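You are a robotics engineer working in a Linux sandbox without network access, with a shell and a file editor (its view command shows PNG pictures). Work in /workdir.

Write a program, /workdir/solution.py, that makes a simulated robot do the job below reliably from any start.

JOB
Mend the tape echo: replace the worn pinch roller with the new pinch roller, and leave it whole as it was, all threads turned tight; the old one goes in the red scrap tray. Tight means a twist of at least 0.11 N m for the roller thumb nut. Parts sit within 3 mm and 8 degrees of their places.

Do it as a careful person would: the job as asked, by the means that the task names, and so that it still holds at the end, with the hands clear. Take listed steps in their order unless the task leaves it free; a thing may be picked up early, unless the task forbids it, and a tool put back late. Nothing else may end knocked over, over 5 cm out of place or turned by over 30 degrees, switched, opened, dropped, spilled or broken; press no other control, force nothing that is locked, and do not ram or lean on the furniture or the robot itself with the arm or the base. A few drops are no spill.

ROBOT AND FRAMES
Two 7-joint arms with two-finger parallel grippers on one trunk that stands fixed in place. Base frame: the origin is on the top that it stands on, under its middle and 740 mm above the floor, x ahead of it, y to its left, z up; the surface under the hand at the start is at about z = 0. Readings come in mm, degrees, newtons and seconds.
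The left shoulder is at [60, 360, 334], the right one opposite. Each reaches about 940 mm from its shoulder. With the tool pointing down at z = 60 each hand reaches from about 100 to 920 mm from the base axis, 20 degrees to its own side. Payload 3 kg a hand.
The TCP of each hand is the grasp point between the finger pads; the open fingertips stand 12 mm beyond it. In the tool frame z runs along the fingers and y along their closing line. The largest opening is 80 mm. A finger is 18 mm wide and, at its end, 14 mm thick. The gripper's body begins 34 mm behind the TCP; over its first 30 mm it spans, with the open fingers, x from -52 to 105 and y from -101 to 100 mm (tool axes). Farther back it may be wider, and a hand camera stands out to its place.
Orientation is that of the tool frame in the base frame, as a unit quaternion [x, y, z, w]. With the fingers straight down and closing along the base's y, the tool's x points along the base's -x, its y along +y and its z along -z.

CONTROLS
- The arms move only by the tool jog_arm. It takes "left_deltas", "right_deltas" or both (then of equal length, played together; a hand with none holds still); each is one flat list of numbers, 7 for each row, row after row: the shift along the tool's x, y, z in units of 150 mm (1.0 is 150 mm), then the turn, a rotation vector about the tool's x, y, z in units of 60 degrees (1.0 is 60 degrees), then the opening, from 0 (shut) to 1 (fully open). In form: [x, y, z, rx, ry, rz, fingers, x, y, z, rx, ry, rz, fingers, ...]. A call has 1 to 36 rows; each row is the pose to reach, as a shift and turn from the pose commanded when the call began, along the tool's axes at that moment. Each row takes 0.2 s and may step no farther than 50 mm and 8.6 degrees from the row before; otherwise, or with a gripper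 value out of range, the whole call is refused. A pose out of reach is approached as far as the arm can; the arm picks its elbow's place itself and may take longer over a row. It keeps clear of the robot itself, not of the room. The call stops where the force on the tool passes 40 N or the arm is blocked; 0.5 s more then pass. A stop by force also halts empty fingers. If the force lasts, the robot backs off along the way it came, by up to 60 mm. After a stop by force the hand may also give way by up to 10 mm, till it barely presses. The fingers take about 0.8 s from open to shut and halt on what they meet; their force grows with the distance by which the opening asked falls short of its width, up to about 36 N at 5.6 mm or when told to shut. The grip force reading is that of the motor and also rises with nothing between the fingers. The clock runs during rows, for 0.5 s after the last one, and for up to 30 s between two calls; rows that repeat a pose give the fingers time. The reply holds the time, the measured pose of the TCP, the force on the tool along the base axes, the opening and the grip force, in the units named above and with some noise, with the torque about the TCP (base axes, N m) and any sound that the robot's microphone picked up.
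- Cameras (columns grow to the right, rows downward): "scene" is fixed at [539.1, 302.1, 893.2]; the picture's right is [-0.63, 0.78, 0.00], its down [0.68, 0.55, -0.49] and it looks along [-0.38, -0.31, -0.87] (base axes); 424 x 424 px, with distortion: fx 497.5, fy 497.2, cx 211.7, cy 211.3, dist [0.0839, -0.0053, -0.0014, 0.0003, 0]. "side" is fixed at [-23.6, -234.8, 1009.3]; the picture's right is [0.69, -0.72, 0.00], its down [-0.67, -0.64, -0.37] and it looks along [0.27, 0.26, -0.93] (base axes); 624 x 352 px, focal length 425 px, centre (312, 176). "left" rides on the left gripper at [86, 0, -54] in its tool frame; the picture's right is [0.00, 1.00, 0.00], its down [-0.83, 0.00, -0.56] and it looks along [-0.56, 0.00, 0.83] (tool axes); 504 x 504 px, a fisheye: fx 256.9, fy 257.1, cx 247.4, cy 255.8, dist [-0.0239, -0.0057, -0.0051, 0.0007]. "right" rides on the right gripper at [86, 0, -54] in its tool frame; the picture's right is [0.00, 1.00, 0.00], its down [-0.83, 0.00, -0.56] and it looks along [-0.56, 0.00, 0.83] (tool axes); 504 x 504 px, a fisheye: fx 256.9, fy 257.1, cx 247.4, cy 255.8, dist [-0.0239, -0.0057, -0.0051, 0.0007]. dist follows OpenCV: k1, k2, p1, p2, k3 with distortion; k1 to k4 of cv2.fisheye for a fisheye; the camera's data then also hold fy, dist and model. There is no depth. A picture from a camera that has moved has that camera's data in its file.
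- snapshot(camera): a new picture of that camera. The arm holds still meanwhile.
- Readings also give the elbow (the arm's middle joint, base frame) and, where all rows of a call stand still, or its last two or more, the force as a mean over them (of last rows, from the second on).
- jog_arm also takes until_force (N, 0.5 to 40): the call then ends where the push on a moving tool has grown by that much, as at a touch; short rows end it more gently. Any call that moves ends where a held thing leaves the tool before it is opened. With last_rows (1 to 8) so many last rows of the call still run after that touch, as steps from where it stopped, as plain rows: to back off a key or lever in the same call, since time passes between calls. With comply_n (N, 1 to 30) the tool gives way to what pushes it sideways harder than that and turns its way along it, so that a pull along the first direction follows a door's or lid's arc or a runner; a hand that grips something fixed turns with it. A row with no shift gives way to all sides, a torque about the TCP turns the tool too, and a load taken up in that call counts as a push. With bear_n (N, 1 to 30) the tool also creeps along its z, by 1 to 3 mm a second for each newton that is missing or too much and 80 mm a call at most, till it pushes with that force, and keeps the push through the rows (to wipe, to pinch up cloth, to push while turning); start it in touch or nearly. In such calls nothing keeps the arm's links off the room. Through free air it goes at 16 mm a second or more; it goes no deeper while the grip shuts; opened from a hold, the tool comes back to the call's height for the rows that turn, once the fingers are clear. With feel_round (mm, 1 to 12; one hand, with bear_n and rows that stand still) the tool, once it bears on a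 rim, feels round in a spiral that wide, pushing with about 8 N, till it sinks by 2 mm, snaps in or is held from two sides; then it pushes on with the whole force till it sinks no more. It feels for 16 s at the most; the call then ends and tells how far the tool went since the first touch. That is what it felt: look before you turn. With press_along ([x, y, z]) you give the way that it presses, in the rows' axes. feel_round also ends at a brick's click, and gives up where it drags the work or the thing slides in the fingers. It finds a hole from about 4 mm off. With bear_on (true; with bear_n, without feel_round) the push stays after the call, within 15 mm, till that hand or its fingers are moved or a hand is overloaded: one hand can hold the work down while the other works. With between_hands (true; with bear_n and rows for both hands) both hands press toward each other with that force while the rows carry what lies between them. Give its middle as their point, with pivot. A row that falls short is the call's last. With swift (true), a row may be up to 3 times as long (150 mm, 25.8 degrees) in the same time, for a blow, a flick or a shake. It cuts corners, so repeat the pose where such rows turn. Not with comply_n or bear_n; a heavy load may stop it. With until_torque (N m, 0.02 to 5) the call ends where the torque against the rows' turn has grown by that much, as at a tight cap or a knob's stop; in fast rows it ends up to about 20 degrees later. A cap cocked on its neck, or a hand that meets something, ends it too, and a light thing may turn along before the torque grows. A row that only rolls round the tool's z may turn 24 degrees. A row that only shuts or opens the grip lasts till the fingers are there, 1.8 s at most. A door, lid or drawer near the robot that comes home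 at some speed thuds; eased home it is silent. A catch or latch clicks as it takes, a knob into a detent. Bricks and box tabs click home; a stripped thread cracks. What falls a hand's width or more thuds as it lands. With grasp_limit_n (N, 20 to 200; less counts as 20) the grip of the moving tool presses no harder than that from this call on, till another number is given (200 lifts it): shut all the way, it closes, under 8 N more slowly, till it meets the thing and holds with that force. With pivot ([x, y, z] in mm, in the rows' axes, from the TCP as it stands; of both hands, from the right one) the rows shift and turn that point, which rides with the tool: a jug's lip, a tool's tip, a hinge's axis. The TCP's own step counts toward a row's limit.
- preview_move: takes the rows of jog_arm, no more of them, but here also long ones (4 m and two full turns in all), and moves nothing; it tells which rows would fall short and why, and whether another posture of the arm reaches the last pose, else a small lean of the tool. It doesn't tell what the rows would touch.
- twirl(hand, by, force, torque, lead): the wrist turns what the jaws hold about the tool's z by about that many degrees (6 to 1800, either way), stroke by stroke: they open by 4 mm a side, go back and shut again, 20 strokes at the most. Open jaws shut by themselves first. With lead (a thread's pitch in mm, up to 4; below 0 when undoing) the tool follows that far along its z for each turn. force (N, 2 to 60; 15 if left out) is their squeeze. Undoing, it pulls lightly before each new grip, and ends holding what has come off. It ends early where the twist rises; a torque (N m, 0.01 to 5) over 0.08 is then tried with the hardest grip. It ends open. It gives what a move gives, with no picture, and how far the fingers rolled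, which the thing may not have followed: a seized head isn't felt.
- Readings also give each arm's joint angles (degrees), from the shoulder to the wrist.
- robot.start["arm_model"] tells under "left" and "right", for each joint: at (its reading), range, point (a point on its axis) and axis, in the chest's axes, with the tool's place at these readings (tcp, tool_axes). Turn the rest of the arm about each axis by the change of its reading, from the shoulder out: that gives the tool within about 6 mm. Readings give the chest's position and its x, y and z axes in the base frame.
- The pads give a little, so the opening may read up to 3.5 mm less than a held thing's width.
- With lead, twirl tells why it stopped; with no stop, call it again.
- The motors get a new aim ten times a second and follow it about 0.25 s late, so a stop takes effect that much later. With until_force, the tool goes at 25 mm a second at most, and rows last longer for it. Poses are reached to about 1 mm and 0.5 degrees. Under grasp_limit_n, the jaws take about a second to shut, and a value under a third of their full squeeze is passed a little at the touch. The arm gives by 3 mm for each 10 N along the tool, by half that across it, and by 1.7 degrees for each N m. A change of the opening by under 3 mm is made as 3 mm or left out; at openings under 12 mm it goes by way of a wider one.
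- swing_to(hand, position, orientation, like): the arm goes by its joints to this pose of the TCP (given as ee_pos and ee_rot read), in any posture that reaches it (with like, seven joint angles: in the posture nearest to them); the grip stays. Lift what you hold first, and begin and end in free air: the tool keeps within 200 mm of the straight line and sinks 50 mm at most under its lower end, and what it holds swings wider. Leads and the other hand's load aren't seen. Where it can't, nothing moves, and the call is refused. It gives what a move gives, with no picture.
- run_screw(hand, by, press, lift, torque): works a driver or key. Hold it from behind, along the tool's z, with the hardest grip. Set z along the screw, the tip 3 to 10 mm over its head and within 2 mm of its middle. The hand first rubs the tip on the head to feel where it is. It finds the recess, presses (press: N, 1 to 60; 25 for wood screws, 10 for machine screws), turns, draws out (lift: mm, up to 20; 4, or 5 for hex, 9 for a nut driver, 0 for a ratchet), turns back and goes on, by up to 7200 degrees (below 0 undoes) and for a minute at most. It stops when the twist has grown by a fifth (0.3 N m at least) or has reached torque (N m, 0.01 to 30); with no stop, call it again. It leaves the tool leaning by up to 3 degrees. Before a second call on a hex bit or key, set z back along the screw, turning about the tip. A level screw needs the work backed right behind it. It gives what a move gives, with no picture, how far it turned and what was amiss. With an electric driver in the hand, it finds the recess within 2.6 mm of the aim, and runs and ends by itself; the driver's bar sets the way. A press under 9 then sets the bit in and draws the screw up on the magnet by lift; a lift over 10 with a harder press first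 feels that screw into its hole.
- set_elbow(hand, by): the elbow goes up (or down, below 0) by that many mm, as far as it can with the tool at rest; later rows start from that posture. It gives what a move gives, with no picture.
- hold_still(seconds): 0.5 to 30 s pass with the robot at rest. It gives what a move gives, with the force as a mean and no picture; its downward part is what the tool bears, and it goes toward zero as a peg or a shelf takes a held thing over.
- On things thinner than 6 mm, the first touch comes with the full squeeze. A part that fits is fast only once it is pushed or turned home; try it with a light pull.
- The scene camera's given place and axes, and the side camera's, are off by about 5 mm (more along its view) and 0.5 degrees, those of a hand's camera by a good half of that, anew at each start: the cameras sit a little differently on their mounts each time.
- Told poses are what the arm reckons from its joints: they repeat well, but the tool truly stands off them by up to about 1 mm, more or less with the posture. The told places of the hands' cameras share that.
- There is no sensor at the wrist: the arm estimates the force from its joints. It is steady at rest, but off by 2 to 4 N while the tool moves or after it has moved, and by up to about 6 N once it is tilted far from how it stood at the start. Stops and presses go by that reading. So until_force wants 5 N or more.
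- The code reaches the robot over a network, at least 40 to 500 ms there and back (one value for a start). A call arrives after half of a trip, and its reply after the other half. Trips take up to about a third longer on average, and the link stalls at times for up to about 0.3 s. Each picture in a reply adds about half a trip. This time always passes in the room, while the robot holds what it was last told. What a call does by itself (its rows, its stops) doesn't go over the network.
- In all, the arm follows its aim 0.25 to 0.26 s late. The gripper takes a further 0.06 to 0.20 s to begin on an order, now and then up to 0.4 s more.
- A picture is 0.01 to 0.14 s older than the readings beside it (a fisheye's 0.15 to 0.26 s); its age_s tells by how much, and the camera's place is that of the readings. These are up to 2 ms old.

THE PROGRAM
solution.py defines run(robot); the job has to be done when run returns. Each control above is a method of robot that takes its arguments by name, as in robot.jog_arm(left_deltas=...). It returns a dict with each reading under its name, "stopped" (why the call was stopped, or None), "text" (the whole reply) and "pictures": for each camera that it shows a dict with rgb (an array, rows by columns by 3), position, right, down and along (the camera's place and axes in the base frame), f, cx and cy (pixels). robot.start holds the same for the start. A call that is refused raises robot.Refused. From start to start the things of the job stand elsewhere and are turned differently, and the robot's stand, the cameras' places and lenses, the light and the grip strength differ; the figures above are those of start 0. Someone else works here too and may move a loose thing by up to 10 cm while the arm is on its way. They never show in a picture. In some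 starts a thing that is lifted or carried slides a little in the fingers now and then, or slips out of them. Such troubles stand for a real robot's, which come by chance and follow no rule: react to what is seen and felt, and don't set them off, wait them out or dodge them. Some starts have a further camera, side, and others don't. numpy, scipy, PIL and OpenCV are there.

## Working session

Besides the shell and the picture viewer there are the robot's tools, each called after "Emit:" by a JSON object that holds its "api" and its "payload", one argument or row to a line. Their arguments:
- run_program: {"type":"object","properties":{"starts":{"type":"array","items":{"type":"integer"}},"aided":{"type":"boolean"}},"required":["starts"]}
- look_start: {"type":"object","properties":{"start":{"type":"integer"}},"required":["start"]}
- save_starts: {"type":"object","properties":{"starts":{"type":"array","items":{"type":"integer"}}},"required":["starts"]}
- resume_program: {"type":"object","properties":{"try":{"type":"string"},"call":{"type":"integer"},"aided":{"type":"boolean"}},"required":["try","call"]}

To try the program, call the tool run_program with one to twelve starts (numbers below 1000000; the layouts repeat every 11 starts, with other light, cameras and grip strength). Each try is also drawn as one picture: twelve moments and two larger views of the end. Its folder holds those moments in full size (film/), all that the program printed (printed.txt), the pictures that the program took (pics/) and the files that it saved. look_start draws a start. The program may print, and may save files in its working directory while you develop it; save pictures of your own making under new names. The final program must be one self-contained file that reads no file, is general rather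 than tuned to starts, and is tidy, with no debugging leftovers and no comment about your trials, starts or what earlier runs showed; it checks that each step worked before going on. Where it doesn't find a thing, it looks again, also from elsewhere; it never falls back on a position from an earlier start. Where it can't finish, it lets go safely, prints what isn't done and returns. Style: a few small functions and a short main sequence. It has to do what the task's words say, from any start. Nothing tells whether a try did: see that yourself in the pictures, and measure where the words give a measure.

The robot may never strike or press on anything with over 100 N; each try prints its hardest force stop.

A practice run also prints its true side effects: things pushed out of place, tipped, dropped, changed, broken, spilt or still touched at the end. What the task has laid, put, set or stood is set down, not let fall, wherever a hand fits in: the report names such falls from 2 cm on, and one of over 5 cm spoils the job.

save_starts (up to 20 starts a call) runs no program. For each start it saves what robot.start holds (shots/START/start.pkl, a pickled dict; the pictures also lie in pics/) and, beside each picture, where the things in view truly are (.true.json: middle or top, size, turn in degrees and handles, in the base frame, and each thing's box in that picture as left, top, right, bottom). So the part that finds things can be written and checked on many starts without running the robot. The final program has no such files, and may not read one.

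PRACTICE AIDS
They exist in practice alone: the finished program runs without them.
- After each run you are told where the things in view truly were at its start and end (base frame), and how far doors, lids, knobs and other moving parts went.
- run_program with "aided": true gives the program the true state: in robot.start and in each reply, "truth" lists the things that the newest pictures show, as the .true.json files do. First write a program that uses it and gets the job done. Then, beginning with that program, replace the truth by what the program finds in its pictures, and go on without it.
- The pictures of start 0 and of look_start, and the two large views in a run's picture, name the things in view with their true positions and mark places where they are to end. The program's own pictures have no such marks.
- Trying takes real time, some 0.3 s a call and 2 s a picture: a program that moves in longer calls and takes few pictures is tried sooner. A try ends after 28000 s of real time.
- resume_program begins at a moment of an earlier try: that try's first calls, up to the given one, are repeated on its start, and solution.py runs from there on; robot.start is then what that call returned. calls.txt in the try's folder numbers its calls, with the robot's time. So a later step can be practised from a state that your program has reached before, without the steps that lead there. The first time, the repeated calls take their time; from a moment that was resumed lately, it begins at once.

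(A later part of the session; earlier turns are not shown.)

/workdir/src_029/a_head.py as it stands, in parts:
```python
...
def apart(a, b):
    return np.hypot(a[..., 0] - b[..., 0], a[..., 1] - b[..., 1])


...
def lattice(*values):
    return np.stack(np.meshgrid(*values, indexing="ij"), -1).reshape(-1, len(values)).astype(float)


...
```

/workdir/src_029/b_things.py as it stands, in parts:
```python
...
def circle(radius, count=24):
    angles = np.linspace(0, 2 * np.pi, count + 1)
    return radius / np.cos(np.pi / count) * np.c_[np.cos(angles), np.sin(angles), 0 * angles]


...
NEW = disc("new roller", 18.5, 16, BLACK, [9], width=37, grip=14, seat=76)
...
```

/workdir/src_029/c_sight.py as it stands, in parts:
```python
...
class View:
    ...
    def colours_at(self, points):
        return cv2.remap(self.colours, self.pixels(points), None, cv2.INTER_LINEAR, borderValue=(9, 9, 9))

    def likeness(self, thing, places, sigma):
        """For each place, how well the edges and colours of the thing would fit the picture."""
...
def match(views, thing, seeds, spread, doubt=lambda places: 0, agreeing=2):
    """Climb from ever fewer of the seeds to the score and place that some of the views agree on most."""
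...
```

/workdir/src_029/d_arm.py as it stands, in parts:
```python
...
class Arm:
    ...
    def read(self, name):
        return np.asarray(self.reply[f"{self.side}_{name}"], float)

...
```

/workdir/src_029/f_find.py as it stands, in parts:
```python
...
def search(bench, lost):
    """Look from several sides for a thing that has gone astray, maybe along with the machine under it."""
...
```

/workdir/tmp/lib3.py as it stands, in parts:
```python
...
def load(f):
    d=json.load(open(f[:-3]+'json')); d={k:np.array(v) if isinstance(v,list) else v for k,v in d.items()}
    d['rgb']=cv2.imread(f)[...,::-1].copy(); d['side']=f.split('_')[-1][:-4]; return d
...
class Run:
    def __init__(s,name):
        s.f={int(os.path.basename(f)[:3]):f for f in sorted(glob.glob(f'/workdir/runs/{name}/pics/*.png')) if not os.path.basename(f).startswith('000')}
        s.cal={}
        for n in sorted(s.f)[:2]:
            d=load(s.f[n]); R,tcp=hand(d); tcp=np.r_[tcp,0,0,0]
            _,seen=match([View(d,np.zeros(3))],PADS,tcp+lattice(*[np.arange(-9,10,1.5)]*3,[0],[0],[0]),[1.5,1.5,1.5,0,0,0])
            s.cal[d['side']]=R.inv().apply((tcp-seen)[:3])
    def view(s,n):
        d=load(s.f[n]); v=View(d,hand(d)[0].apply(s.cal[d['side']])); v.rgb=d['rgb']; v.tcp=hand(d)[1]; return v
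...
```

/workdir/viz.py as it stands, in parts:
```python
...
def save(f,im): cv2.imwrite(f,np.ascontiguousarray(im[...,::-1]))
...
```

Emit:
{"api": "run_program", "payload": {
  "starts": [129,130,131,132,133,134,135,136,137,138,139,140]
}}

```text
start 129: the program ran to its end; ended at 737 s after 223 calls; force stops 2, the hardest at 41 N; side effects: none; picture: runs/029_start129/film.png
truly, at the start (base frame, mm): tape echo middle [265.0, 26.0, 55.0], turned -107.0 degrees; new pinch roller middle [381.0, -255.0, 8.0], turned -75.0 degrees; green roller hood middle [231.0, -31.0, 101.0], turned -107.0 degrees; red scrap tray inside top [246.0, 323.0, 4.0], turned -127.0 degrees; duct tape middle [570.0, -380.0, 24.0], turned -105.0 degrees; tape echo leaflet middle [561.0, 6.0, 133.0], turned -98.0 degrees; pen pot middle [560.0, 470.0, 49.0], turned -71.0 degrees; enamel mug middle [400.0, -450.0, 40.0], turned -102.0 degrees
truly, at the end (base frame, mm): tape echo middle [265.0, 26.0, 55.0], turned -107.0 degrees; new pinch roller middle [224.0, -29.0, 84.0], turned -75.0 degrees; green roller hood middle [230.0, -31.0, 101.0], turned -108.0 degrees; worn pinch roller middle [247.0, 326.0, 12.0], turned -107.0 degrees; red scrap tray inside top [247.0, 324.0, 4.0], turned -127.0 degrees

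start 130: the program ran to its end; ended at 721 s after 219 calls; force stops 0; side effects: none; picture: runs/029_start130/film.png
truly, at the start (base frame, mm): tape echo middle [284.0, -148.0, 55.0], turned -82.0 degrees; new pinch roller middle [121.0, -70.0, 8.0], turned 126.0 degrees; green roller hood middle [277.0, -215.0, 101.0], turned -82.0 degrees; red scrap tray inside top [93.0, 150.0, 4.0], turned -92.0 degrees; enamel mug middle [350.0, -550.0, 40.0], turned -102.0 degrees; tape echo leaflet middle [542.0, -30.0, 133.0], turned -87.0 degrees; duct tape middle [520.0, -480.0, 24.0], turned -105.0 degrees
truly, at the end (base frame, mm): tape echo middle [284.0, -148.0, 55.0], turned -82.0 degrees; new pinch roller middle [271.0, -215.0, 84.0], turned 126.0 degrees; green roller hood middle [277.0, -215.0, 101.0], turned -82.0 degrees; worn pinch roller middle [94.0, 151.0, 12.0], turned -79.0 degrees; red scrap tray inside top [93.0, 151.0, 4.0], turned -92.0 degrees

start 131: the program ran to its end; ended at 920 s after 312 calls; force stops 0; side effects: none; picture: runs/029_start131/film.png
truly, at the start (base frame, mm): tape echo middle [285.0, -98.0, 55.0], turned -68.0 degrees; new pinch roller middle [224.0, -381.0, 8.0], turned 20.0 degrees; green roller hood middle [294.0, -165.0, 101.0], turned -68.0 degrees; red scrap tray inside top [199.0, 195.0, 4.0], turned -103.0 degrees; tape echo leaflet middle [563.0, -184.0, 133.0], turned -88.0 degrees; enamel mug middle [350.0, -600.0, 40.0], turned -102.0 degrees; duct tape middle [520.0, -530.0, 24.0], turned -105.0 degrees
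truly, at the end (base frame, mm): tape echo middle [285.0, -99.0, 55.0], turned -68.0 degrees; new pinch roller middle [289.0, -167.0, 84.0], turned 21.0 degrees; green roller hood middle [294.0, -165.0, 101.0], turned -68.0 degrees; worn pinch roller middle [200.0, 195.0, 12.0], turned -68.0 degrees; red scrap tray inside top [199.0, 196.0, 4.0], turned -103.0 degrees

start 132: the program ran to its end; ended at 758 s after 219 calls; force stops 0; side effects: none; picture: runs/029_start132/film.png
truly, at the start (base frame, mm): tape echo middle [210.0, -76.0, 55.0], turned -102.0 degrees; new pinch roller middle [260.0, -285.0, 8.0], turned 143.0 degrees; green roller hood middle [181.0, -136.0, 101.0], turned -102.0 degrees; red scrap tray inside top [310.0, 207.0, 4.0], turned -76.0 degrees; tape echo leaflet middle [529.0, 24.0, 133.0], turned -91.0 degrees; duct tape middle [520.0, -480.0, 24.0], turned -105.0 degrees; enamel mug middle [350.0, -550.0, 40.0], turned -102.0 degrees
truly, at the end (base frame, mm): tape echo middle [210.0, -76.0, 55.0], turned -102.0 degrees; new pinch roller middle [175.0, -135.0, 84.0], turned 170.0 degrees; green roller hood middle [181.0, -136.0, 101.0], turned -102.0 degrees; worn pinch roller middle [315.0, 209.0, 12.0], turned -102.0 degrees; red scrap tray inside top [311.0, 208.0, 4.0], turned -76.0 degrees

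start 133: the program ran to its end; ended at 685 s after 197 calls; force stops 0; side effects: none; picture: runs/029_start133/film.png
truly, at the start (base frame, mm): tape echo middle [246.0, 23.0, 55.0], turned -74.0 degrees; new pinch roller middle [204.0, -281.0, 8.0], turned 53.0 degrees; green roller hood middle [248.0, -44.0, 101.0], turned -74.0 degrees; red scrap tray inside top [274.0, 339.0, 4.0], turned -101.0 degrees; tape echo leaflet middle [560.0, 70.0, 133.0], turned -89.0 degrees; duct tape middle [520.0, -380.0, 24.0], turned -105.0 degrees; pen pot middle [510.0, 470.0, 49.0], turned -71.0 degrees
truly, at the end (base frame, mm): tape echo middle [246.0, 24.0, 55.0], turned -74.0 degrees; new pinch roller middle [242.0, -44.0, 84.0], turned 53.0 degrees; green roller hood middle [248.0, -43.0, 101.0], turned -75.0 degrees; worn pinch roller middle [279.0, 344.0, 12.0], turned -74.0 degrees; red scrap tray inside top [274.0, 340.0, 4.0], turned -102.0 degrees

start 134: the program ran to its end; ended at 775 s after 242 calls; force stops 0; side effects: none; picture: runs/029_start134/film.png
truly, at the start (base frame, mm): tape echo middle [271.0, 105.0, 55.0], turned -84.0 degrees; new pinch roller middle [116.0, 8.0, 8.0], turned -71.0 degrees; green roller hood middle [262.0, 39.0, 101.0], turned -84.0 degrees; red scrap tray inside top [246.0, 380.0, 4.0], turned -91.0 degrees; tape echo leaflet middle [513.0, 77.0, 133.0], turned -89.0 degrees; pen pot middle [510.0, 520.0, 49.0], turned -71.0 degrees; insulating tape middle [330.0, 600.0, 10.0], turned -76.0 degrees
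truly, at the end (base frame, mm): tape echo middle [271.0, 105.0, 55.0], turned -84.0 degrees; new pinch roller middle [256.0, 38.0, 84.0], turned -88.0 degrees; green roller hood middle [262.0, 39.0, 101.0], turned -84.0 degrees; worn pinch roller middle [246.0, 384.0, 12.0], turned -68.0 degrees; red scrap tray inside top [246.0, 380.0, 4.0], turned -91.0 degrees

start 135: the program ran to its end; ended at 734 s after 235 calls; force stops 0; side effects: none; picture: runs/029_start135/film.png
truly, at the start (base frame, mm): tape echo middle [288.0, -97.0, 55.0], turned -119.0 degrees; new pinch roller middle [431.0, -325.0, 8.0], turned -70.0 degrees; green roller hood middle [243.0, -146.0, 101.0], turned -119.0 degrees; red scrap tray inside top [278.0, 183.0, 4.0], turned -74.0 degrees; enamel mug middle [400.0, -600.0, 40.0], turned -102.0 degrees; tape echo leaflet middle [599.0, -102.0, 133.0], turned -96.0 degrees; duct tape middle [570.0, -530.0, 24.0], turned -105.0 degrees
truly, at the end (base frame, mm): tape echo middle [288.0, -97.0, 55.0], turned -119.0 degrees; new pinch roller middle [237.0, -143.0, 84.0], turned -71.0 degrees; green roller hood middle [242.0, -146.0, 101.0], turned -119.0 degrees; worn pinch roller middle [282.0, 184.0, 12.0], turned -118.0 degrees; red scrap tray inside top [278.0, 184.0, 4.0], turned -74.0 degrees

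start 136: the program ran to its end; ended at 786 s after 293 calls; force stops 1, the hardest at 51 N; side effects: none; picture: runs/029_start136/film.png
truly, at the start (base frame, mm): tape echo middle [270.0, 69.0, 55.0], turned -75.0 degrees; new pinch roller middle [173.0, -266.0, 8.0], turned -114.0 degrees; green roller hood middle [272.0, 2.0, 101.0], turned -75.0 degrees; red scrap tray inside top [254.0, 391.0, 4.0], turned -103.0 degrees; tape echo leaflet middle [590.0, 159.0, 133.0], turned -85.0 degrees; pen pot middle [560.0, 520.0, 49.0], turned -71.0 degrees; duct tape middle [570.0, -330.0, 24.0], turned -105.0 degrees; red scrap tray middle [254.0, 391.0, 18.0], turned -103.0 degrees; enamel mug middle [400.0, -400.0, 40.0], turned -102.0 degrees; insulating tape middle [380.0, 600.0, 10.0], turned -76.0 degrees
truly, at the end (base frame, mm): tape echo middle [270.0, 69.0, 55.0], turned -75.0 degrees; new pinch roller middle [266.0, 0.0, 84.0], turned -49.0 degrees; white roller washer middle [266.0, 1.0, 96.0], turned -62.0 degrees; roller thumb nut middle [266.0, 1.0, 107.0], turned 92.0 degrees; green roller hood middle [272.0, 2.0, 101.0], turned -75.0 degrees; worn pinch roller middle [254.0, 389.0, 12.0], turned -80.0 degrees; red scrap tray inside top [255.0, 392.0, 4.0], turned -103.0 degrees

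start 137: the program ran to its end; ended at 734 s after 232 calls; force stops 1, the hardest at 40 N; side effects: none; picture: runs/029_start137/film.png
truly, at the start (base frame, mm): tape echo middle [223.0, -35.0, 55.0], turned -92.0 degrees; new pinch roller middle [294.0, -244.0, 8.0], turned -51.0 degrees; green roller hood middle [204.0, -100.0, 101.0], turned -92.0 degrees; red scrap tray inside top [247.0, 264.0, 4.0], turned -108.0 degrees; tape echo leaflet middle [483.0, -48.0, 133.0], turned -94.0 degrees; duct tape middle [570.0, -430.0, 24.0], turned -105.0 degrees; enamel mug middle [400.0, -500.0, 40.0], turned -102.0 degrees
truly, at the end (base frame, mm): tape echo middle [223.0, -36.0, 55.0], turned -92.0 degrees; new pinch roller middle [198.0, -99.0, 84.0], turned -26.0 degrees; green roller hood middle [204.0, -100.0, 101.0], turned -92.0 degrees; worn pinch roller middle [249.0, 265.0, 12.0], turned -93.0 degrees; red scrap tray inside top [248.0, 265.0, 4.0], turned -108.0 degrees

start 138: the program ran to its end; ended at 753 s after 216 calls; force stops 0; side effects: none; picture: runs/029_start138/film.png
truly, at the start (base frame, mm): tape echo middle [214.0, 14.0, 55.0], turned -100.0 degrees; new pinch roller middle [250.0, -244.0, 8.0], turned -177.0 degrees; green roller hood middle [187.0, -48.0, 101.0], turned -100.0 degrees; red scrap tray inside top [211.0, 255.0, 4.0], turned -102.0 degrees; tape echo leaflet middle [509.0, -64.0, 133.0], turned -104.0 degrees; duct tape middle [570.0, -430.0, 24.0], turned -105.0 degrees; enamel mug middle [400.0, -500.0, 40.0], turned -102.0 degrees; pen pot middle [560.0, 420.0, 49.0], turned -71.0 degrees
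truly, at the end (base frame, mm): tape echo middle [214.0, 14.0, 55.0], turned -100.0 degrees; green roller hood middle [187.0, -47.0, 101.0], turned -100.0 degrees; worn pinch roller middle [210.0, 257.0, 12.0], turned -100.0 degrees; red scrap tray inside top [211.0, 256.0, 4.0], turned -102.0 degrees

start 139: the program ran to its end; ended at 5574 s after 1003 calls; force stops 5, the hardest at 96 N; side effects: none; picture: runs/029_start139/film.png
truly, at the start (base frame, mm): tape echo middle [294.0, -243.0, 55.0], turned -85.0 degrees; new pinch roller middle [206.0, -556.0, 8.0], turned 21.0 degrees; green roller hood middle [283.0, -310.0, 101.0], turned -85.0 degrees; red scrap tray inside top [187.0, -2.0, 4.0], turned -63.0 degrees; pen pot middle [560.0, 220.0, 49.0], turned -71.0 degrees; tape echo leaflet middle [596.0, -281.0, 133.0], turned -90.0 degrees; enamel mug middle [400.0, -700.0, 40.0], turned -102.0 degrees; duct tape middle [570.0, -630.0, 24.0], turned -105.0 degrees
truly, at the end (base frame, mm): tape echo middle [294.0, -243.0, 55.0], turned -85.0 degrees; new pinch roller middle [206.0, -556.0, 8.0], turned 21.0 degrees; white roller washer middle [355.0, -219.0, 76.0], turned -86.0 degrees; roller thumb nut middle [360.0, -282.0, 78.0], turned -86.0 degrees; green roller hood middle [356.0, -11.0, 38.0], turned -85.0 degrees; worn pinch roller middle [188.0, -2.0, 12.0], turned -85.0 degrees; red scrap tray inside top [187.0, -2.0, 4.0], turned -63.0 degrees
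Stopped: no hand can move the new roller. Not done: new roller on, washer on, thumb nut on and tight, hood on.

start 140: the program ran to its end; ended at 722 s after 226 calls; force stops 2, the hardest at 40 N; side effects: none; picture: runs/029_start140/film.png
truly, at the start (base frame, mm): tape echo middle [265.0, 26.0, 55.0], turned -107.0 degrees; new pinch roller middle [380.0, -255.0, 8.0], turned -75.0 degrees; green roller hood middle [231.0, -31.0, 101.0], turned -107.0 degrees; red scrap tray inside top [246.0, 323.0, 4.0], turned -127.0 degrees; tape echo leaflet middle [561.0, 6.0, 133.0], turned -98.0 degrees; pen pot middle [560.0, 470.0, 49.0], turned -71.0 degrees; duct tape middle [570.0, -380.0, 24.0], turned -105.0 degrees; enamel mug middle [400.0, -450.0, 40.0], turned -102.0 degrees
truly, at the end (base frame, mm): tape echo middle [264.0, 27.0, 55.0], turned -107.0 degrees; new pinch roller middle [224.0, -28.0, 84.0], turned -90.0 degrees; green roller hood middle [230.0, -31.0, 102.0], turned -108.0 degrees; worn pinch roller middle [249.0, 320.0, 12.0], turned -106.0 degrees; red scrap tray inside top [247.0, 323.0, 4.0], turned -127.0 degrees
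```

View /workdir/runs/029_start139/film.png

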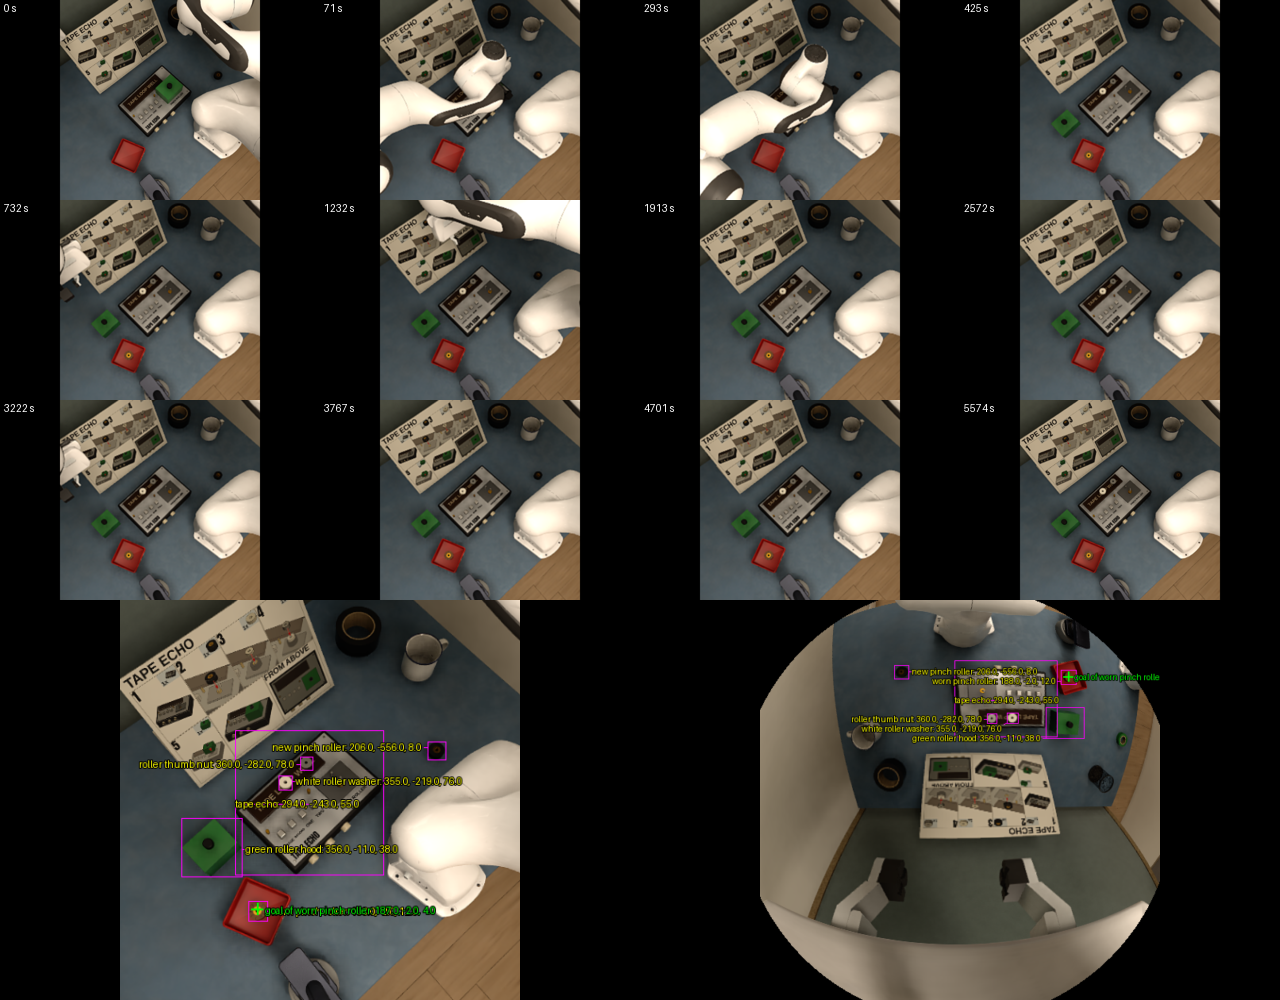

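```bash
cd /workdir && cat > tmp/seq.py <<'E'
import json,glob,sys,numpy as np
from scipy.spatial.transform import Rotation
np.set_printoptions(precision=0,suppress=True)
run=sys.argv[1]; lo,hi=int(sys.argv[2]),int(sys.argv[3])
calls=[l.split() for l in open(f'runs/{run}/calls.txt') if l[0].isdigit()]
snaps=[i for i,c in enumerate(calls) if c[3]=='snapshot']
fs=[f for f in sorted(glob.glob(f'runs/{run}/pics/*.json'),key=lambda f:int(f.split('/')[-1].split('_')[0])) if not f.split('/')[-1].startswith('000')]
prev=-1
for k,(i,f) in enumerate(zip(snaps,fs)):
    d=json.load(open(f)); seq=''.join({'jog_arm':'j','preview_move':'p','twirl':'T','set_elbow':'e','swing_to':'S','snapshot':'*'}[c[3]] for c in calls[prev+1:i+1]); prev=i
    cam=np.array([[0,1,0],[-.83,0,-.56],[-.56,0,.83]]); R=Rotation.from_matrix(np.array([d['right'],d['down'],d['along']]).T@cam); M=R.as_matrix()
    if lo<=i+1<=hi: print('call',calls[i][0],'t',calls[i][1],f.split('/')[-1][:-5],'tcp',d['position']-R.apply([86,0,-54]),'y%.0f p%.0f'%(np.degrees(np.arctan2(-M[0,1],M[1,1])),-np.degrees(np.arcsin(M[2,0]))),seq)
E
python tmp/seq.py 029_start139 0 330
```

```text
call 3 t 4.1 003_left tcp [340. 388. 621.] y0 p0 jS*
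call 6 t 8.2 007_right tcp [ 340. -389.  620.] y-0 p0 jS*
call 8 t 11.4 010_left tcp [391. 300. 401.] y0 p-20 j*
call 10 t 15.4 012_left tcp [390.   1. 401.] y0 p-20 j*
call 14 t 23.2 018_right tcp [ 390. -299.  400.] y0 p-20 jSj*
call 22 t 65.8 029_left tcp [ 283. -303.  167.] y4 p0 jSpjjjj*
call 35 t 90.0 046_left tcp [355. -10. 106.] y4 p0 jjjjjjjjjjje*
call 40 t 98.0 052_left tcp [ 277. -305.  142.] y4 p0 pjjj*
call 56 t 307.3 072_left tcp [ 360. -282.  113.] y4 p0 jjjTTTjjjjjjjje*
call 61 t 313.6 078_left tcp [ 278. -304.  129.] y4 p0 pjjj*
call 74 t 333.2 092_left tcp [ 354. -222.  109.] y4 p0 jjjjjjjjjjje*
call 79 t 341.1 097_left tcp [ 277. -304.  121.] y-16 p0 pjjj*
call 85 t 353.6 104_left tcp [189.   1.  64.] y-16 p0 jjjjj*
call 93 t 365.2 113_left tcp [187.  -1.  49.] y-16 p0 jjjjjje*
call 98 t 379.7 118_left tcp [383. 303.  45.] y-4 p0 pjjj*
call 102 t 386.0 123_left tcp [455. 362. 201.] y-10 p-20 pjj*
call 106 t 390.3 127_left tcp [430. 224. 201.] y-10 p-20 pjj*
call 110 t 394.5 131_left tcp [532. 278. 200.] y-10 p-20 pjj*
call 114 t 429.5 136_left tcp [324. 314. 200.] y-10 p-20 pjj*
call 124 t 476.7 147_right tcp [358. 250. 201.] y64 p-20 jSppppjjj*
call 128 t 515.5 152_left tcp [390. 300. 401.] y0 p-20 jSj*
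call 140 t 569.2 165_left tcp [454. 362. 201.] y-10 p-20 jjjjjjjepjj*
call 144 t 573.7 169_left tcp [430. 224. 201.] y-10 p-20 pjj*
call 148 t 577.8 174_left tcp [530. 277. 201.] y-10 p-20 pjj*
call 152 t 612.9 179_left tcp [323. 314. 200.] y-10 p-20 pjj*
call 162 t 660.1 190_right tcp [356. 249. 200.] y64 p-19 jSppppjjj*
call 166 t 698.8 195_left tcp [391. 300. 401.] y-0 p-20 jSj*
call 168 t 732.8 198_left tcp [391.   0. 401.] y-0 p-20 j*
call 174 t 777.2 205_left tcp [382. 301.  45.] y12 p0 pjjjj*
call 178 t 783.4 209_left tcp [455. 360. 202.] y-10 p-20 pjj*
call 182 t 788.1 213_left tcp [429. 221. 201.] y-10 p-20 pjj*
call 186 t 792.1 217_left tcp [530. 274. 201.] y-11 p-20 pjj*
call 190 t 824.8 222_left tcp [324. 311. 201.] y-10 p-20 pjj*
call 200 t 872.2 233_right tcp [356. 247. 198.] y64 p-20 jSppppjjj*
call 204 t 910.9 237_left tcp [392. 301. 400.] y0 p-20 jSj*
call 206 t 944.2 240_left tcp [393.   1. 400.] y0 p-20 j*
call 219 t 1000.1 254_left tcp [455. 361. 201.] y-10 p-20 jjjjjjjjepjj*
call 223 t 1004.6 258_left tcp [430. 222. 201.] y-10 p-20 pjj*
call 227 t 1008.7 262_left tcp [531. 277. 201.] y-10 p-20 pjj*
call 231 t 1043.5 266_left tcp [323. 313. 200.] y-10 p-19 pjj*
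call 241 t 1090.5 277_right tcp [357. 249. 200.] y64 p-20 jSppppjjj*
call 245 t 1129.2 281_left tcp [390. 300. 399.] y0 p-20 jSj*
call 247 t 1163.1 284_left tcp [390.   0. 401.] y-0 p-20 j*
call 251 t 1201.0 288_right tcp [ 390. -299.  400.] y-0 p-20 jSj*
call 259 t 1249.6 297_left tcp [381. 303.  45.] y-20 p0 jSpjjjj*
call 263 t 1255.9 301_left tcp [452. 361. 202.] y-10 p-19 pjj*
call 267 t 1260.4 305_left tcp [429. 223. 201.] y-10 p-20 pjj*
call 271 t 1264.5 309_left tcp [529. 277. 200.] y-10 p-20 pjj*
call 275 t 1298.3 314_left tcp [322. 312. 201.] y-10 p-20 pjj*
call 285 t 1345.2 324_right tcp [356. 249. 201.] y64 p-20 jSppppjjj*
call 289 t 1383.9 329_left tcp [389. 300. 400.] y-0 p-20 jSj*
call 291 t 1417.9 331_left tcp [389.   2. 400.] y-0 p-20 j*
call 295 t 1455.6 336_right tcp [ 390. -300.  400.] y-0 p-20 jSj*
call 297 t 1488.6 338_right tcp [259. -60. 400.] y-0 p-20 j*
call 311 t 1548.4 353_left tcp [452. 362. 201.] y-10 p-20 jSjjjjjjjepjj*
call 315 t 1552.6 357_left tcp [429. 225. 201.] y-10 p-20 pjj*
call 319 t 1556.7 361_left tcp [529. 278. 202.] y-10 p-20 pjj*
call 323 t 1592.0 365_left tcp [322. 314. 201.] y-10 p-20 pjj*
```

```bash
cd /workdir && python - <<'E'
from PIL import Image
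import glob
fs=[glob.glob('/workdir/runs/029_start139/pics/%03d_*.png'%n)[0] for n in (7,10,12,18,118,123)]
im=Image.new('RGB',(1512,1008))
for i,f in enumerate(fs): im.paste(Image.open(f),(504*(i%3),504*(i//3)))
im.save('/workdir/tmp/v139.png')
E
cat > tmp/e15.py <<'E'
exec(open('/workdir/tmp/lib3.py').read())
r=Run('029_start139'); print(r.cal)
V={n:r.view(n) for n in (7,10,12,18,118,123,127,131,136,147,338)}
for name,p in ('true',[206,-556,0,0,0,0.]),('ghost',[383,303,0,0,0,0.]):
    print(name,[(n,round(float(v.likeness(NEW,np.array(p)+lattice(range(-6,7),range(-6,7),[0],[0],[0],[0]),0.5).max()),2)) for n,v in V.items()])
seeds=lattice(range(40, 700, 5), range(-700, 700, 5), [0], [0], [0], [0])
print(match([V[10],V[12],V[18]],NEW,seeds,[4,4,0,3,0,0]))
print(match([V[10],V[12],V[18]],NEW,seeds[seeds[:,1]<-400],[4,4,0,3,0,0]))
E
OMP_NUM_THREADS=1 python tmp/e15.py
```

```text
{'left': array([-2.08,  1.8 ,  0.6 ]), 'right': array([-0.74,  1.78, -0.02])}
true [(7, 0.85), (10, 0.0), (12, 0.72), (18, 0.75), (118, 0.0), (123, 0.0), (127, 0.0), (131, 0.0), (136, 0.0), (147, 0.0), (338, 0.75)]
ghost [(7, 0.43), (10, 0.63), (12, 0.62), (18, 0.42), (118, 0.42), (123, 0.58), (127, 0.61), (131, 0.54), (136, 0.57), (147, 0.56), (338, 0.59)]
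(np.float64(0.6042090261297062), array([384.03, 303.34,   0.  ,   7.54,   0.  ,   0.  ]))
(np.float64(0.6090983552917543), array([ 209.72, -551.42,    0.  ,    0.2 ,    0.  ,    0.  ]))
```

View /workdir/tmp/v139.png

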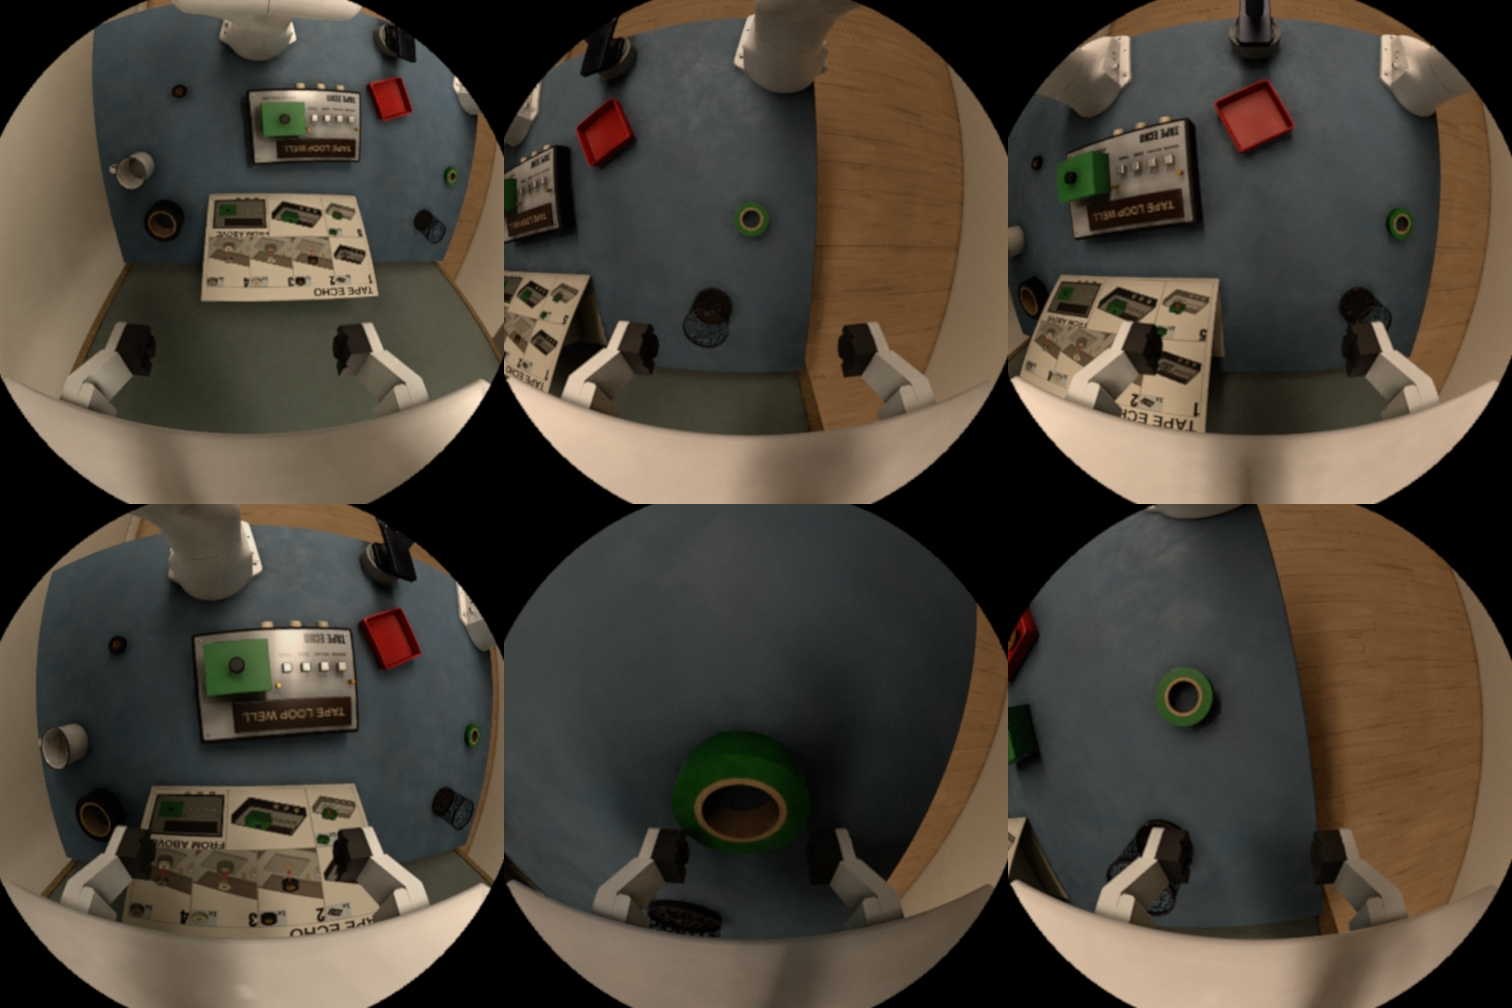

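```bash
cd /workdir && grep -h "passed its limit" runs/01[2-9]_*/log.txt runs/02*/log.txt | python -c "
import sys,re
from collections import defaultdict
D=defaultdict(list)
for l in sys.stdin:
    who='>'.join(l.split()[2].split('>')[-2:]); D[who].append(int(re.search(r'limit at (\d+)',l)[1]))
for k,v in D.items(): print(k,sorted(v))
"; for d in runs/0*_start*; do n=$(ls $d/pics/*.png 2>/dev/null | wc -l); [ $n -gt 8 ] && echo ${d:5:3}; done | uniq -c | tr '\n' ' '; for r in 014 015 016 017 018 019; do d=$(ls -d runs/${r}_* | head -1); python tmp/seq.py ${d:5} 0 16 | cut -c1-70; echo; done
```

```text
slide_on>press [40, 54, 74]
set_down>lower [40, 40, 40, 40, 40, 40, 40, 40, 49, 56, 81]
snap_on>press [40, 40, 48, 61, 65]
snap_on>lower [40, 40]
take>grip [40, 42]
screw_tight>tighten [40, 99]
reach>lower [42]
take>lower [40, 40, 40, 40, 40, 40, 40, 40, 40, 43, 45, 45, 45, 54, 70]
twirl [40]
      1 002       1 003       1 004       1 005      11 006       2 007       1 008       1 009      12 010       6 011      12 012      12 013      12 015      12 016      12 017      12 018       6 019      11 022      12 023       1 024       1 028      12 029 
call 3 t 3.5 003_left tcp [339. 389. 621.] y-0 p0 jS*
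call 6 t 6.5 007_right tcp [ 340. -389.  620.] y-0 p0 jS*
call 8 t 9.2 009_left tcp [390. 299. 401.] y-0 p-20 j*
call 10 t 12.1 012_left tcp [391.  -1. 402.] y-0 p-20 j*
call 14 t 18.0 017_right tcp [ 390. -300.  400.] y0 p-20 jSj*

call 3 t 3.2 003_left tcp [340. 389. 622.] y0 p0 jS*
call 6 t 7.5 007_right tcp [ 340. -389.  620.] y0 p0 jS*
call 8 t 10.4 009_left tcp [390. 299. 400.] y-0 p-20 j*
call 10 t 13.6 012_left tcp [390.   0. 401.] y-0 p-20 j*
call 14 t 19.7 017_right tcp [ 390. -298.  400.] y-0 p-20 jSj*


call 3 t 2.7 003_left tcp [340. 389. 621.] y-0 p0 jS*
call 6 t 6.4 007_right tcp [ 340. -389.  620.] y0 p0 jS*
call 8 t 8.8 009_left tcp [391. 299. 400.] y0 p-20 j*
call 10 t 11.2 011_left tcp [391.  -0. 401.] y0 p-20 j*
call 14 t 17.6 017_right tcp [ 390. -299.  401.] y-0 p-20 jSj*

call 3 t 3.4 003_left tcp [341. 389. 621.] y-0 p0 jS*
call 6 t 6.5 007_right tcp [ 340. -388.  621.] y0 p0 jS*
call 8 t 9.1 009_left tcp [391. 299. 401.] y0 p-20 j*
call 10 t 12.3 012_left tcp [391.   1. 403.] y0 p-20 j*
call 14 t 18.1 017_right tcp [ 391. -299.  400.] y0 p-20 jSj*
Traceback (most recent call last):
  File "/workdir/tmp/seq.py", line 5, in <module>
    calls=[l.split() for l in open(f'runs/{run}/calls.txt') if l[0].isdigit()]
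                              ~~~~^^^^^^^^^^^^^^^^^^^^^^^^^
FileNotFoundError: [Errno 2] No such file or directory: 'runs/017_start82/calls.txt'
```

```bash
cd /workdir && grep -H "passed its limit at \([5-9][0-9]\|4[5-9]\)" runs/01[2-9]_*/log.txt runs/02*/log.txt | sed 's/ q \[.*stopped in/ stopped in/; s/(the readings.*//' | cut -c6-260; grep -h -B4 "snap_on>press.*passed its limit at 6" runs/01[2-9]_*/log.txt | grep -v "  T " | cut -c1-200
```

```text
012_start34/log.txt:163 t410 put>slide_on>press jog_a r {'right_deltas': 8, 'bear_n': 8, 'feel_round': 4} [243.1 -44.6 104.7] y27.5 p-0.3 op 26.8 g 38.1 F [-0.6, 0.8, 0.5] stopped in row 8 (right hand): the force on the tool passed its limit at 74 N 
012_start39/log.txt:162 t446 put>slide_on>press jog_a l {'left_deltas': 8, 'bear_n': 8, 'feel_round': 4} [182.1 -46.5 104.5] y-24.4 p0.1 op 25.2 g 37.4 F [0.4, 0.6, 0.5] stopped in row 8 (left hand): the force on the tool passed its limit at 54 N 
012_start39/log.txt:248 t733 put>snap_on>press jog_a l {'left_deltas': 8, 'bear_n': 30, 'comply_n': 3} [189.7 -47.7 137.5] y-179.1 p-0.0 op 21.3 g 37.0 F [2.0, 2.5, 1.8] stopped in row 7 (left hand): the force on the tool passed its limit at 61 N 
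012_start39/log.txt:256 t745 put>snap_on>press jog_a l {'left_deltas': 8, 'bear_n': 30, 'comply_n': 3} [186.2 -45.1 136. ] y178.2 p1.0 op 21.6 g 37.5 F [-2.9, 2.3, 4.8] stopped in row 7 (left hand): the force on the tool passed its limit at 65 N 
012_start45/log.txt:165 t478 put>set_down>lower jog_a r {'right_deltas': 7, 'until_force': 6} [284.9 117.9  84.5] y39.8 p0.0 op 37.2 g 42.6 F [-1.4, -1.1, 0.2] stopped in row 7 (right hand): the force on the tool passed its limit at 56 N 
015_start61/log.txt:198 t679 put>snap_on>press jog_a l {'left_deltas': 8, 'bear_n': 30, 'comply_n': 3} [188.  -47.9 136.6] y168.2 p0.0 op 21.0 g 45.5 F [-0.5, 1.5, 1.7] stopped in row 3 (left hand): the force on the tool passed its limit at 48 N 
016_start77/log.txt:516 t1058 put>put>set_down>lower jog_a l {'left_deltas': 19, 'until_force': 6} [ 257.8 -135.8  100.7] y-91.7 p42.7 op 24.8 g 41.9 F [-0.2, -3.8, -12.6] stopped in row 12 (left hand): the force on the tool passed its limit at 81 N 
016_start78/log.txt:172 t462 take>lower jog_a r {'right_deltas': 7, 'until_force': 12} [252.5  64.4  84.6] y31.9 p0.1 op 50.9 g 0.1 F [-1.2, -0.4, 1.6] stopped in row 7 (right hand): the force on the tool passed its limit at 45 N 
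016_start78/log.txt:331 t685 take>lower jog_a r {'right_deltas': 6, 'until_force': 12} [251.8  65.4  92.3] y8.3 p0.0 op 50.9 g 0.0 F [-0.9, 0.1, 1.2] stopped in row 5 (right hand): the force on the tool passed its limit at 45 N 
016_start78/log.txt:357 t722 take>lower jog_a r {'right_deltas': 7, 'until_force': 12} [251.6  64.8  84.4] y32.2 p0.0 op 50.9 g 0.1 F [-0.6, 0.1, 0.8] stopped in row 7 (right hand): the force on the tool passed its limit at 54 N 
016_start78/log.txt:598 t1048 take>lower jog_a r {'right_deltas': 6, 'until_force': 12} [252.2  64.5  92.4] y8.3 p0.0 op 50.9 g 0.1 F [-2.8, -0.1, 0.4] stopped in row 5 (right hand): the force on the tool passed its limit at 45 N 
019_start103/log.txt:198 t667 deliver>put>screw_tight>tighten twirl r {'by': 1800, 'lead': 1.0, 'force': 20, 'torque': 0.16} [265.2   0.9 114.1] y84.2 p1.1 op 24.7 g 18.1 F [-1.1, -1.4, 4.9] q [ 26   4  34 154  -6  21 -20] {'fingers rolled': 287.0} the fo
022_start111/log.txt:265 t823 put>slide_on>set_down>lower jog_a l {'left_deltas': 17, 'until_force': 6} [240.2 -44.8 106.6] y-164.0 p0.3 op 24.9 g 39.3 F [0.0, -0.9, 1.1] stopped in row 15 (left hand): the force on the tool passed its limit at 49 N 
022_start116/log.txt:996 t1138 take>lower jog_a r {'right_deltas': 5, 'until_force': 12} [ 76.7 -24.9  27.1] y16.0 p0.2 op 40.4 g 0.1 F [0.1, 1.1, 1.6] stopped in row 4 (right hand): the force on the tool passed its limit at 70 N 
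246 t730 put>snap_on>lower jog_a l {'left_deltas': 3, 'until_force': 6} [187.  -48.5 142.4] y-178.9 p0.1 op 21.3 g 37.1 F [1.1, 0.8, -0.2] q [ -42   -2  116  151    3   28 -108]  stopped in row 3 (lef
247 t731 put>snap_on>lower jog_a l {'left_deltas': 2, 'until_force': 6} [187.5 -48.3 141.9] y-178.9 p0.1 op 21.3 g 37.0 F [1.4, 2.2, 1.8] q [ -42   -2  115  151    3   28 -109]  stopped in row 2 (left
248 t733 put>snap_on>press jog_a l {'left_deltas': 8, 'bear_n': 30, 'comply_n': 3} [189.7 -47.7 137.5] y-179.1 p-0.0 op 21.3 g 37.0 F [2.0, 2.5, 1.8] q [ -42   -4  116  150    7   29 -112]  stopped in
--
254 t742 put>snap_on jog_a l {'left_deltas': 2} [187.2 -47.2 151.3] y178.3 p0.3 op 21.3 g 37.1 F [0.7, -0.6, -0.1] q [ -40    3  112  152   -4   29 -106]  
255 t743 put>snap_on>lower jog_a l {'left_deltas': 3, 'until_force': 6} [186.8 -46.6 138.6] y178.4 p0.4 op 21.3 g 37.9 F [1.2, -0.1, 1.0] q [ -38   -3  112  151    6   28 -114]  stopped in row 3 (left
256 t745 put>snap_on>press jog_a l {'left_deltas': 8, 'bear_n': 30, 'comply_n': 3} [186.2 -45.1 136. ] y178.2 p1.0 op 21.6 g 37.5 F [-2.9, 2.3, 4.8] q [ -39   -4  112  151    9   29 -116]  stopped in 
```

```bash
cd /workdir && cat > tmp/e16.py <<'E'
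exec(open('/workdir/tmp/lib3.py').read())
TRUE={7:(206,-556),8:(381,-255),9:(121,-70),10:(224,-381),0:(260,-285),1:(204,-281),2:(116,8),3:(431,-325),4:(173,-266),5:(294,-244),6:(250,-244)}
seeds=lattice(range(40, 700, 5), range(-700, 700, 5), [0], [0], [0], [0])
def table_tint(view):
    some=view.colours_at(lattice(np.arange(40,540,20),np.arange(-550,540,20),[0])[None])[0,:,:2]
    return some[(apart(some[:,None],some)<0.12).sum(axis=1).argmax()]
def one(name):
    try: r=Run(name)
    except Exception as e: return None
    ns=sorted(r.f)[:5]; V=[r.view(n) for n in ns]; t=np.array([*TRUE[int(name.split('start')[1])%11],0,0,0,0.])
    tints=[table_tint(v) for v in V]
    def covered(places):
        ring=places[:,None,:3]+circle(25,12)[:-1]
        return np.all([apart(v.colours_at(ring)[...,:2],c)>0.25 for v,c in zip(V[2:],tints[2:])],axis=0).mean(axis=1)
    out=[]
    for views,doubt in (V[2:],lambda p:0),(V,lambda p:0),(V,lambda p:0.4*covered(p)):
        near=apart(seeds,t)<30
        a=match(views,NEW,seeds[near],[4,4,0,3,0,0],doubt); b=match(views,NEW,seeds[apart(seeds,t)>45],[4,4,0,3,0,0],doubt)
        out.append('%.2f e%2.0f g%.2f %4.0f,%4.0f m%+.2f'%(a[0],apart(a[1],t),b[0],*b[1][:2],a[0]-b[0]))
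    return name[:3]+' %3s '%name.split('start')[1]+' | '.join(out)+' cov %.2f'%covered(t[None])[0]
if __name__=='__main__':
    from multiprocessing import Pool
    cv2.setNumThreads(1)
    names=[os.path.basename(d) for p in sys.argv[1:] for d in sorted(glob.glob('/workdir/runs/%s*'%p)) if len(glob.glob(d+'/pics/*.png'))>8]
    with Pool(2) as P:
        for l in P.imap(one,names): print(l,flush=True)
E
sed -i "s/s.f={int(os.path.basename(f)\[:3\]):f/s.f={int(os.path.basename(f).split('_')[0]):f/" tmp/lib3.py; time OMP_NUM_THREADS=1 timeout 570 python tmp/e16.py 029 023
```

```text
029 129 0.80 e 2 g0.51  385, 553 m+0.29 | 0.82 e 2 g0.58  385, 552 m+0.23 | 0.82 e 2 g0.47  666, 274 m+0.35 cov 0.00
029 130 0.82 e 1 g0.49  335, 456 m+0.33 | 0.82 e 1 g0.57  334, 456 m+0.25 | 0.82 e 1 g0.47  620, 260 m+0.35 cov 0.00
029 131 0.74 e 2 g0.52  334, 401 m+0.21 | 0.79 e 4 g0.57  334, 401 m+0.22 | 0.79 e 4 g0.38  640,-465 m+0.41 cov 0.00
029 132 0.72 e 3 g0.47  327, 452 m+0.25 | 0.80 e 4 g0.54  333, 453 m+0.26 | 0.80 e 4 g0.42  613, 350 m+0.38 cov 0.00
029 133 0.78 e 2 g0.52  648,  27 m+0.26 | 0.83 e 1 g0.59  365,-448 m+0.24 | 0.83 e 1 g0.45  628,-221 m+0.38 cov 0.00
029 134 0.77 e 1 g0.45  328, 606 m+0.31 | 0.77 e 1 g0.54  329, 606 m+0.23 | 0.77 e 1 g0.42  588, 439 m+0.34 cov 0.00
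029 135 0.76 e 1 g0.50  378, 404 m+0.26 | 0.80 e 2 g0.53  378, 398 m+0.26 | 0.80 e 2 g0.44  703,-420 m+0.36 cov 0.00
029 136 0.69 e 7 g0.45  379, 602 m+0.24 | 0.77 e 1 g0.56  417,-399 m+0.21 | 0.77 e 1 g0.40   73, 477 m+0.37 cov 0.00
029 137 0.79 e 3 g0.45  382, 505 m+0.34 | 0.80 e 2 g0.54  380, 505 m+0.26 | 0.80 e 2 g0.44  565, 259 m+0.35 cov 0.00
029 138 0.83 e 3 g0.54  628, -44 m+0.29 | 0.83 e 3 g0.60  383, 501 m+0.22 | 0.83 e 3 g0.56  632, 226 m+0.26 cov 0.00
029 139 0.61 e 6 g0.60  384, 303 m+0.01 | 0.79 e 3 g0.61  384, 306 m+0.18 | 0.79 e 3 g0.39   69,  12 m+0.40 cov 0.08
029 140 0.71 e 7 g0.51  383, 554 m+0.20 | 0.80 e 2 g0.60  384, 553 m+0.20 | 0.80 e 2 g0.48  661, 279 m+0.31 cov 0.00
023 117 0.62 e 3 g0.59  384, 299 m+0.04 | 0.75 e 2 g0.59  384, 299 m+0.17 | 0.75 e 2 g0.44  698, -14 m+0.30 cov 0.17
023 118 0.78 e 3 g0.50  385, 552 m+0.28 | 0.84 e 3 g0.53  380, 553 m+0.31 | 0.84 e 3 g0.41  664, 285 m+0.43 cov 0.00
023 119 0.82 e 3 g0.49  333, 453 m+0.33 | 0.82 e 3 g0.55  333, 452 m+0.27 | 0.82 e 3 g0.49  619, 250 m+0.33 cov 0.00
023 120 0.72 e 3 g0.50  333, 402 m+0.22 | 0.80 e 3 g0.56  333, 398 m+0.24 | 0.80 e 3 g0.39  653,-477 m+0.41 cov 0.00
023 121 0.74 e 0 g0.46  663, -62 m+0.28 | 0.74 e 0 g0.52  335, 452 m+0.21 | 0.74 e 0 g0.44  613, 355 m+0.30 cov 0.00
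023 122 0.78 e 3 g0.50  333, 555 m+0.28 | 0.78 e 3 g0.55  333, 555 m+0.23 | 0.78 e 3 g0.40  653, 426 m+0.38 cov 0.00
023 123 0.72 e 4 g0.49  328, 609 m+0.22 | 0.72 e 4 g0.57  327, 608 m+0.15 | 0.72 e 4 g0.45  587, 444 m+0.27 cov 0.00
023 124 0.79 e 1 g0.50  377, 405 m+0.29 | 0.80 e 1 g0.54  383, 404 m+0.26 | 0.80 e 1 g0.38  706, 144 m+0.42 cov 0.00
023 125 0.70 e 2 g0.48  699,  10 m+0.22 | 0.77 e 5 g0.56  376, 606 m+0.22 | 0.77 e 5 g0.42  705,-115 m+0.35 cov 0.00
023 126 0.76 e 1 g0.47  382, 505 m+0.29 | 0.79 e 3 g0.57  376, 505 m+0.22 | 0.79 e 3 g0.51  563, 254 m+0.28 cov 0.00
023 127 0.76 e 3 g0.48  379, 502 m+0.28 | 0.80 e 2 g0.58  385, 499 m+0.22 | 0.80 e 2 g0.48  633, 228 m+0.33 cov 0.00
023 128 0.58 e 4 g0.55  383, 303 m+0.03 | 0.77 e 3 g0.59  382, 305 m+0.18 | 0.77 e 3 g0.45  698, -32 m+0.31 cov 0.08
real	2m41.353s
user	5m17.042s
sys	0m2.735s
```

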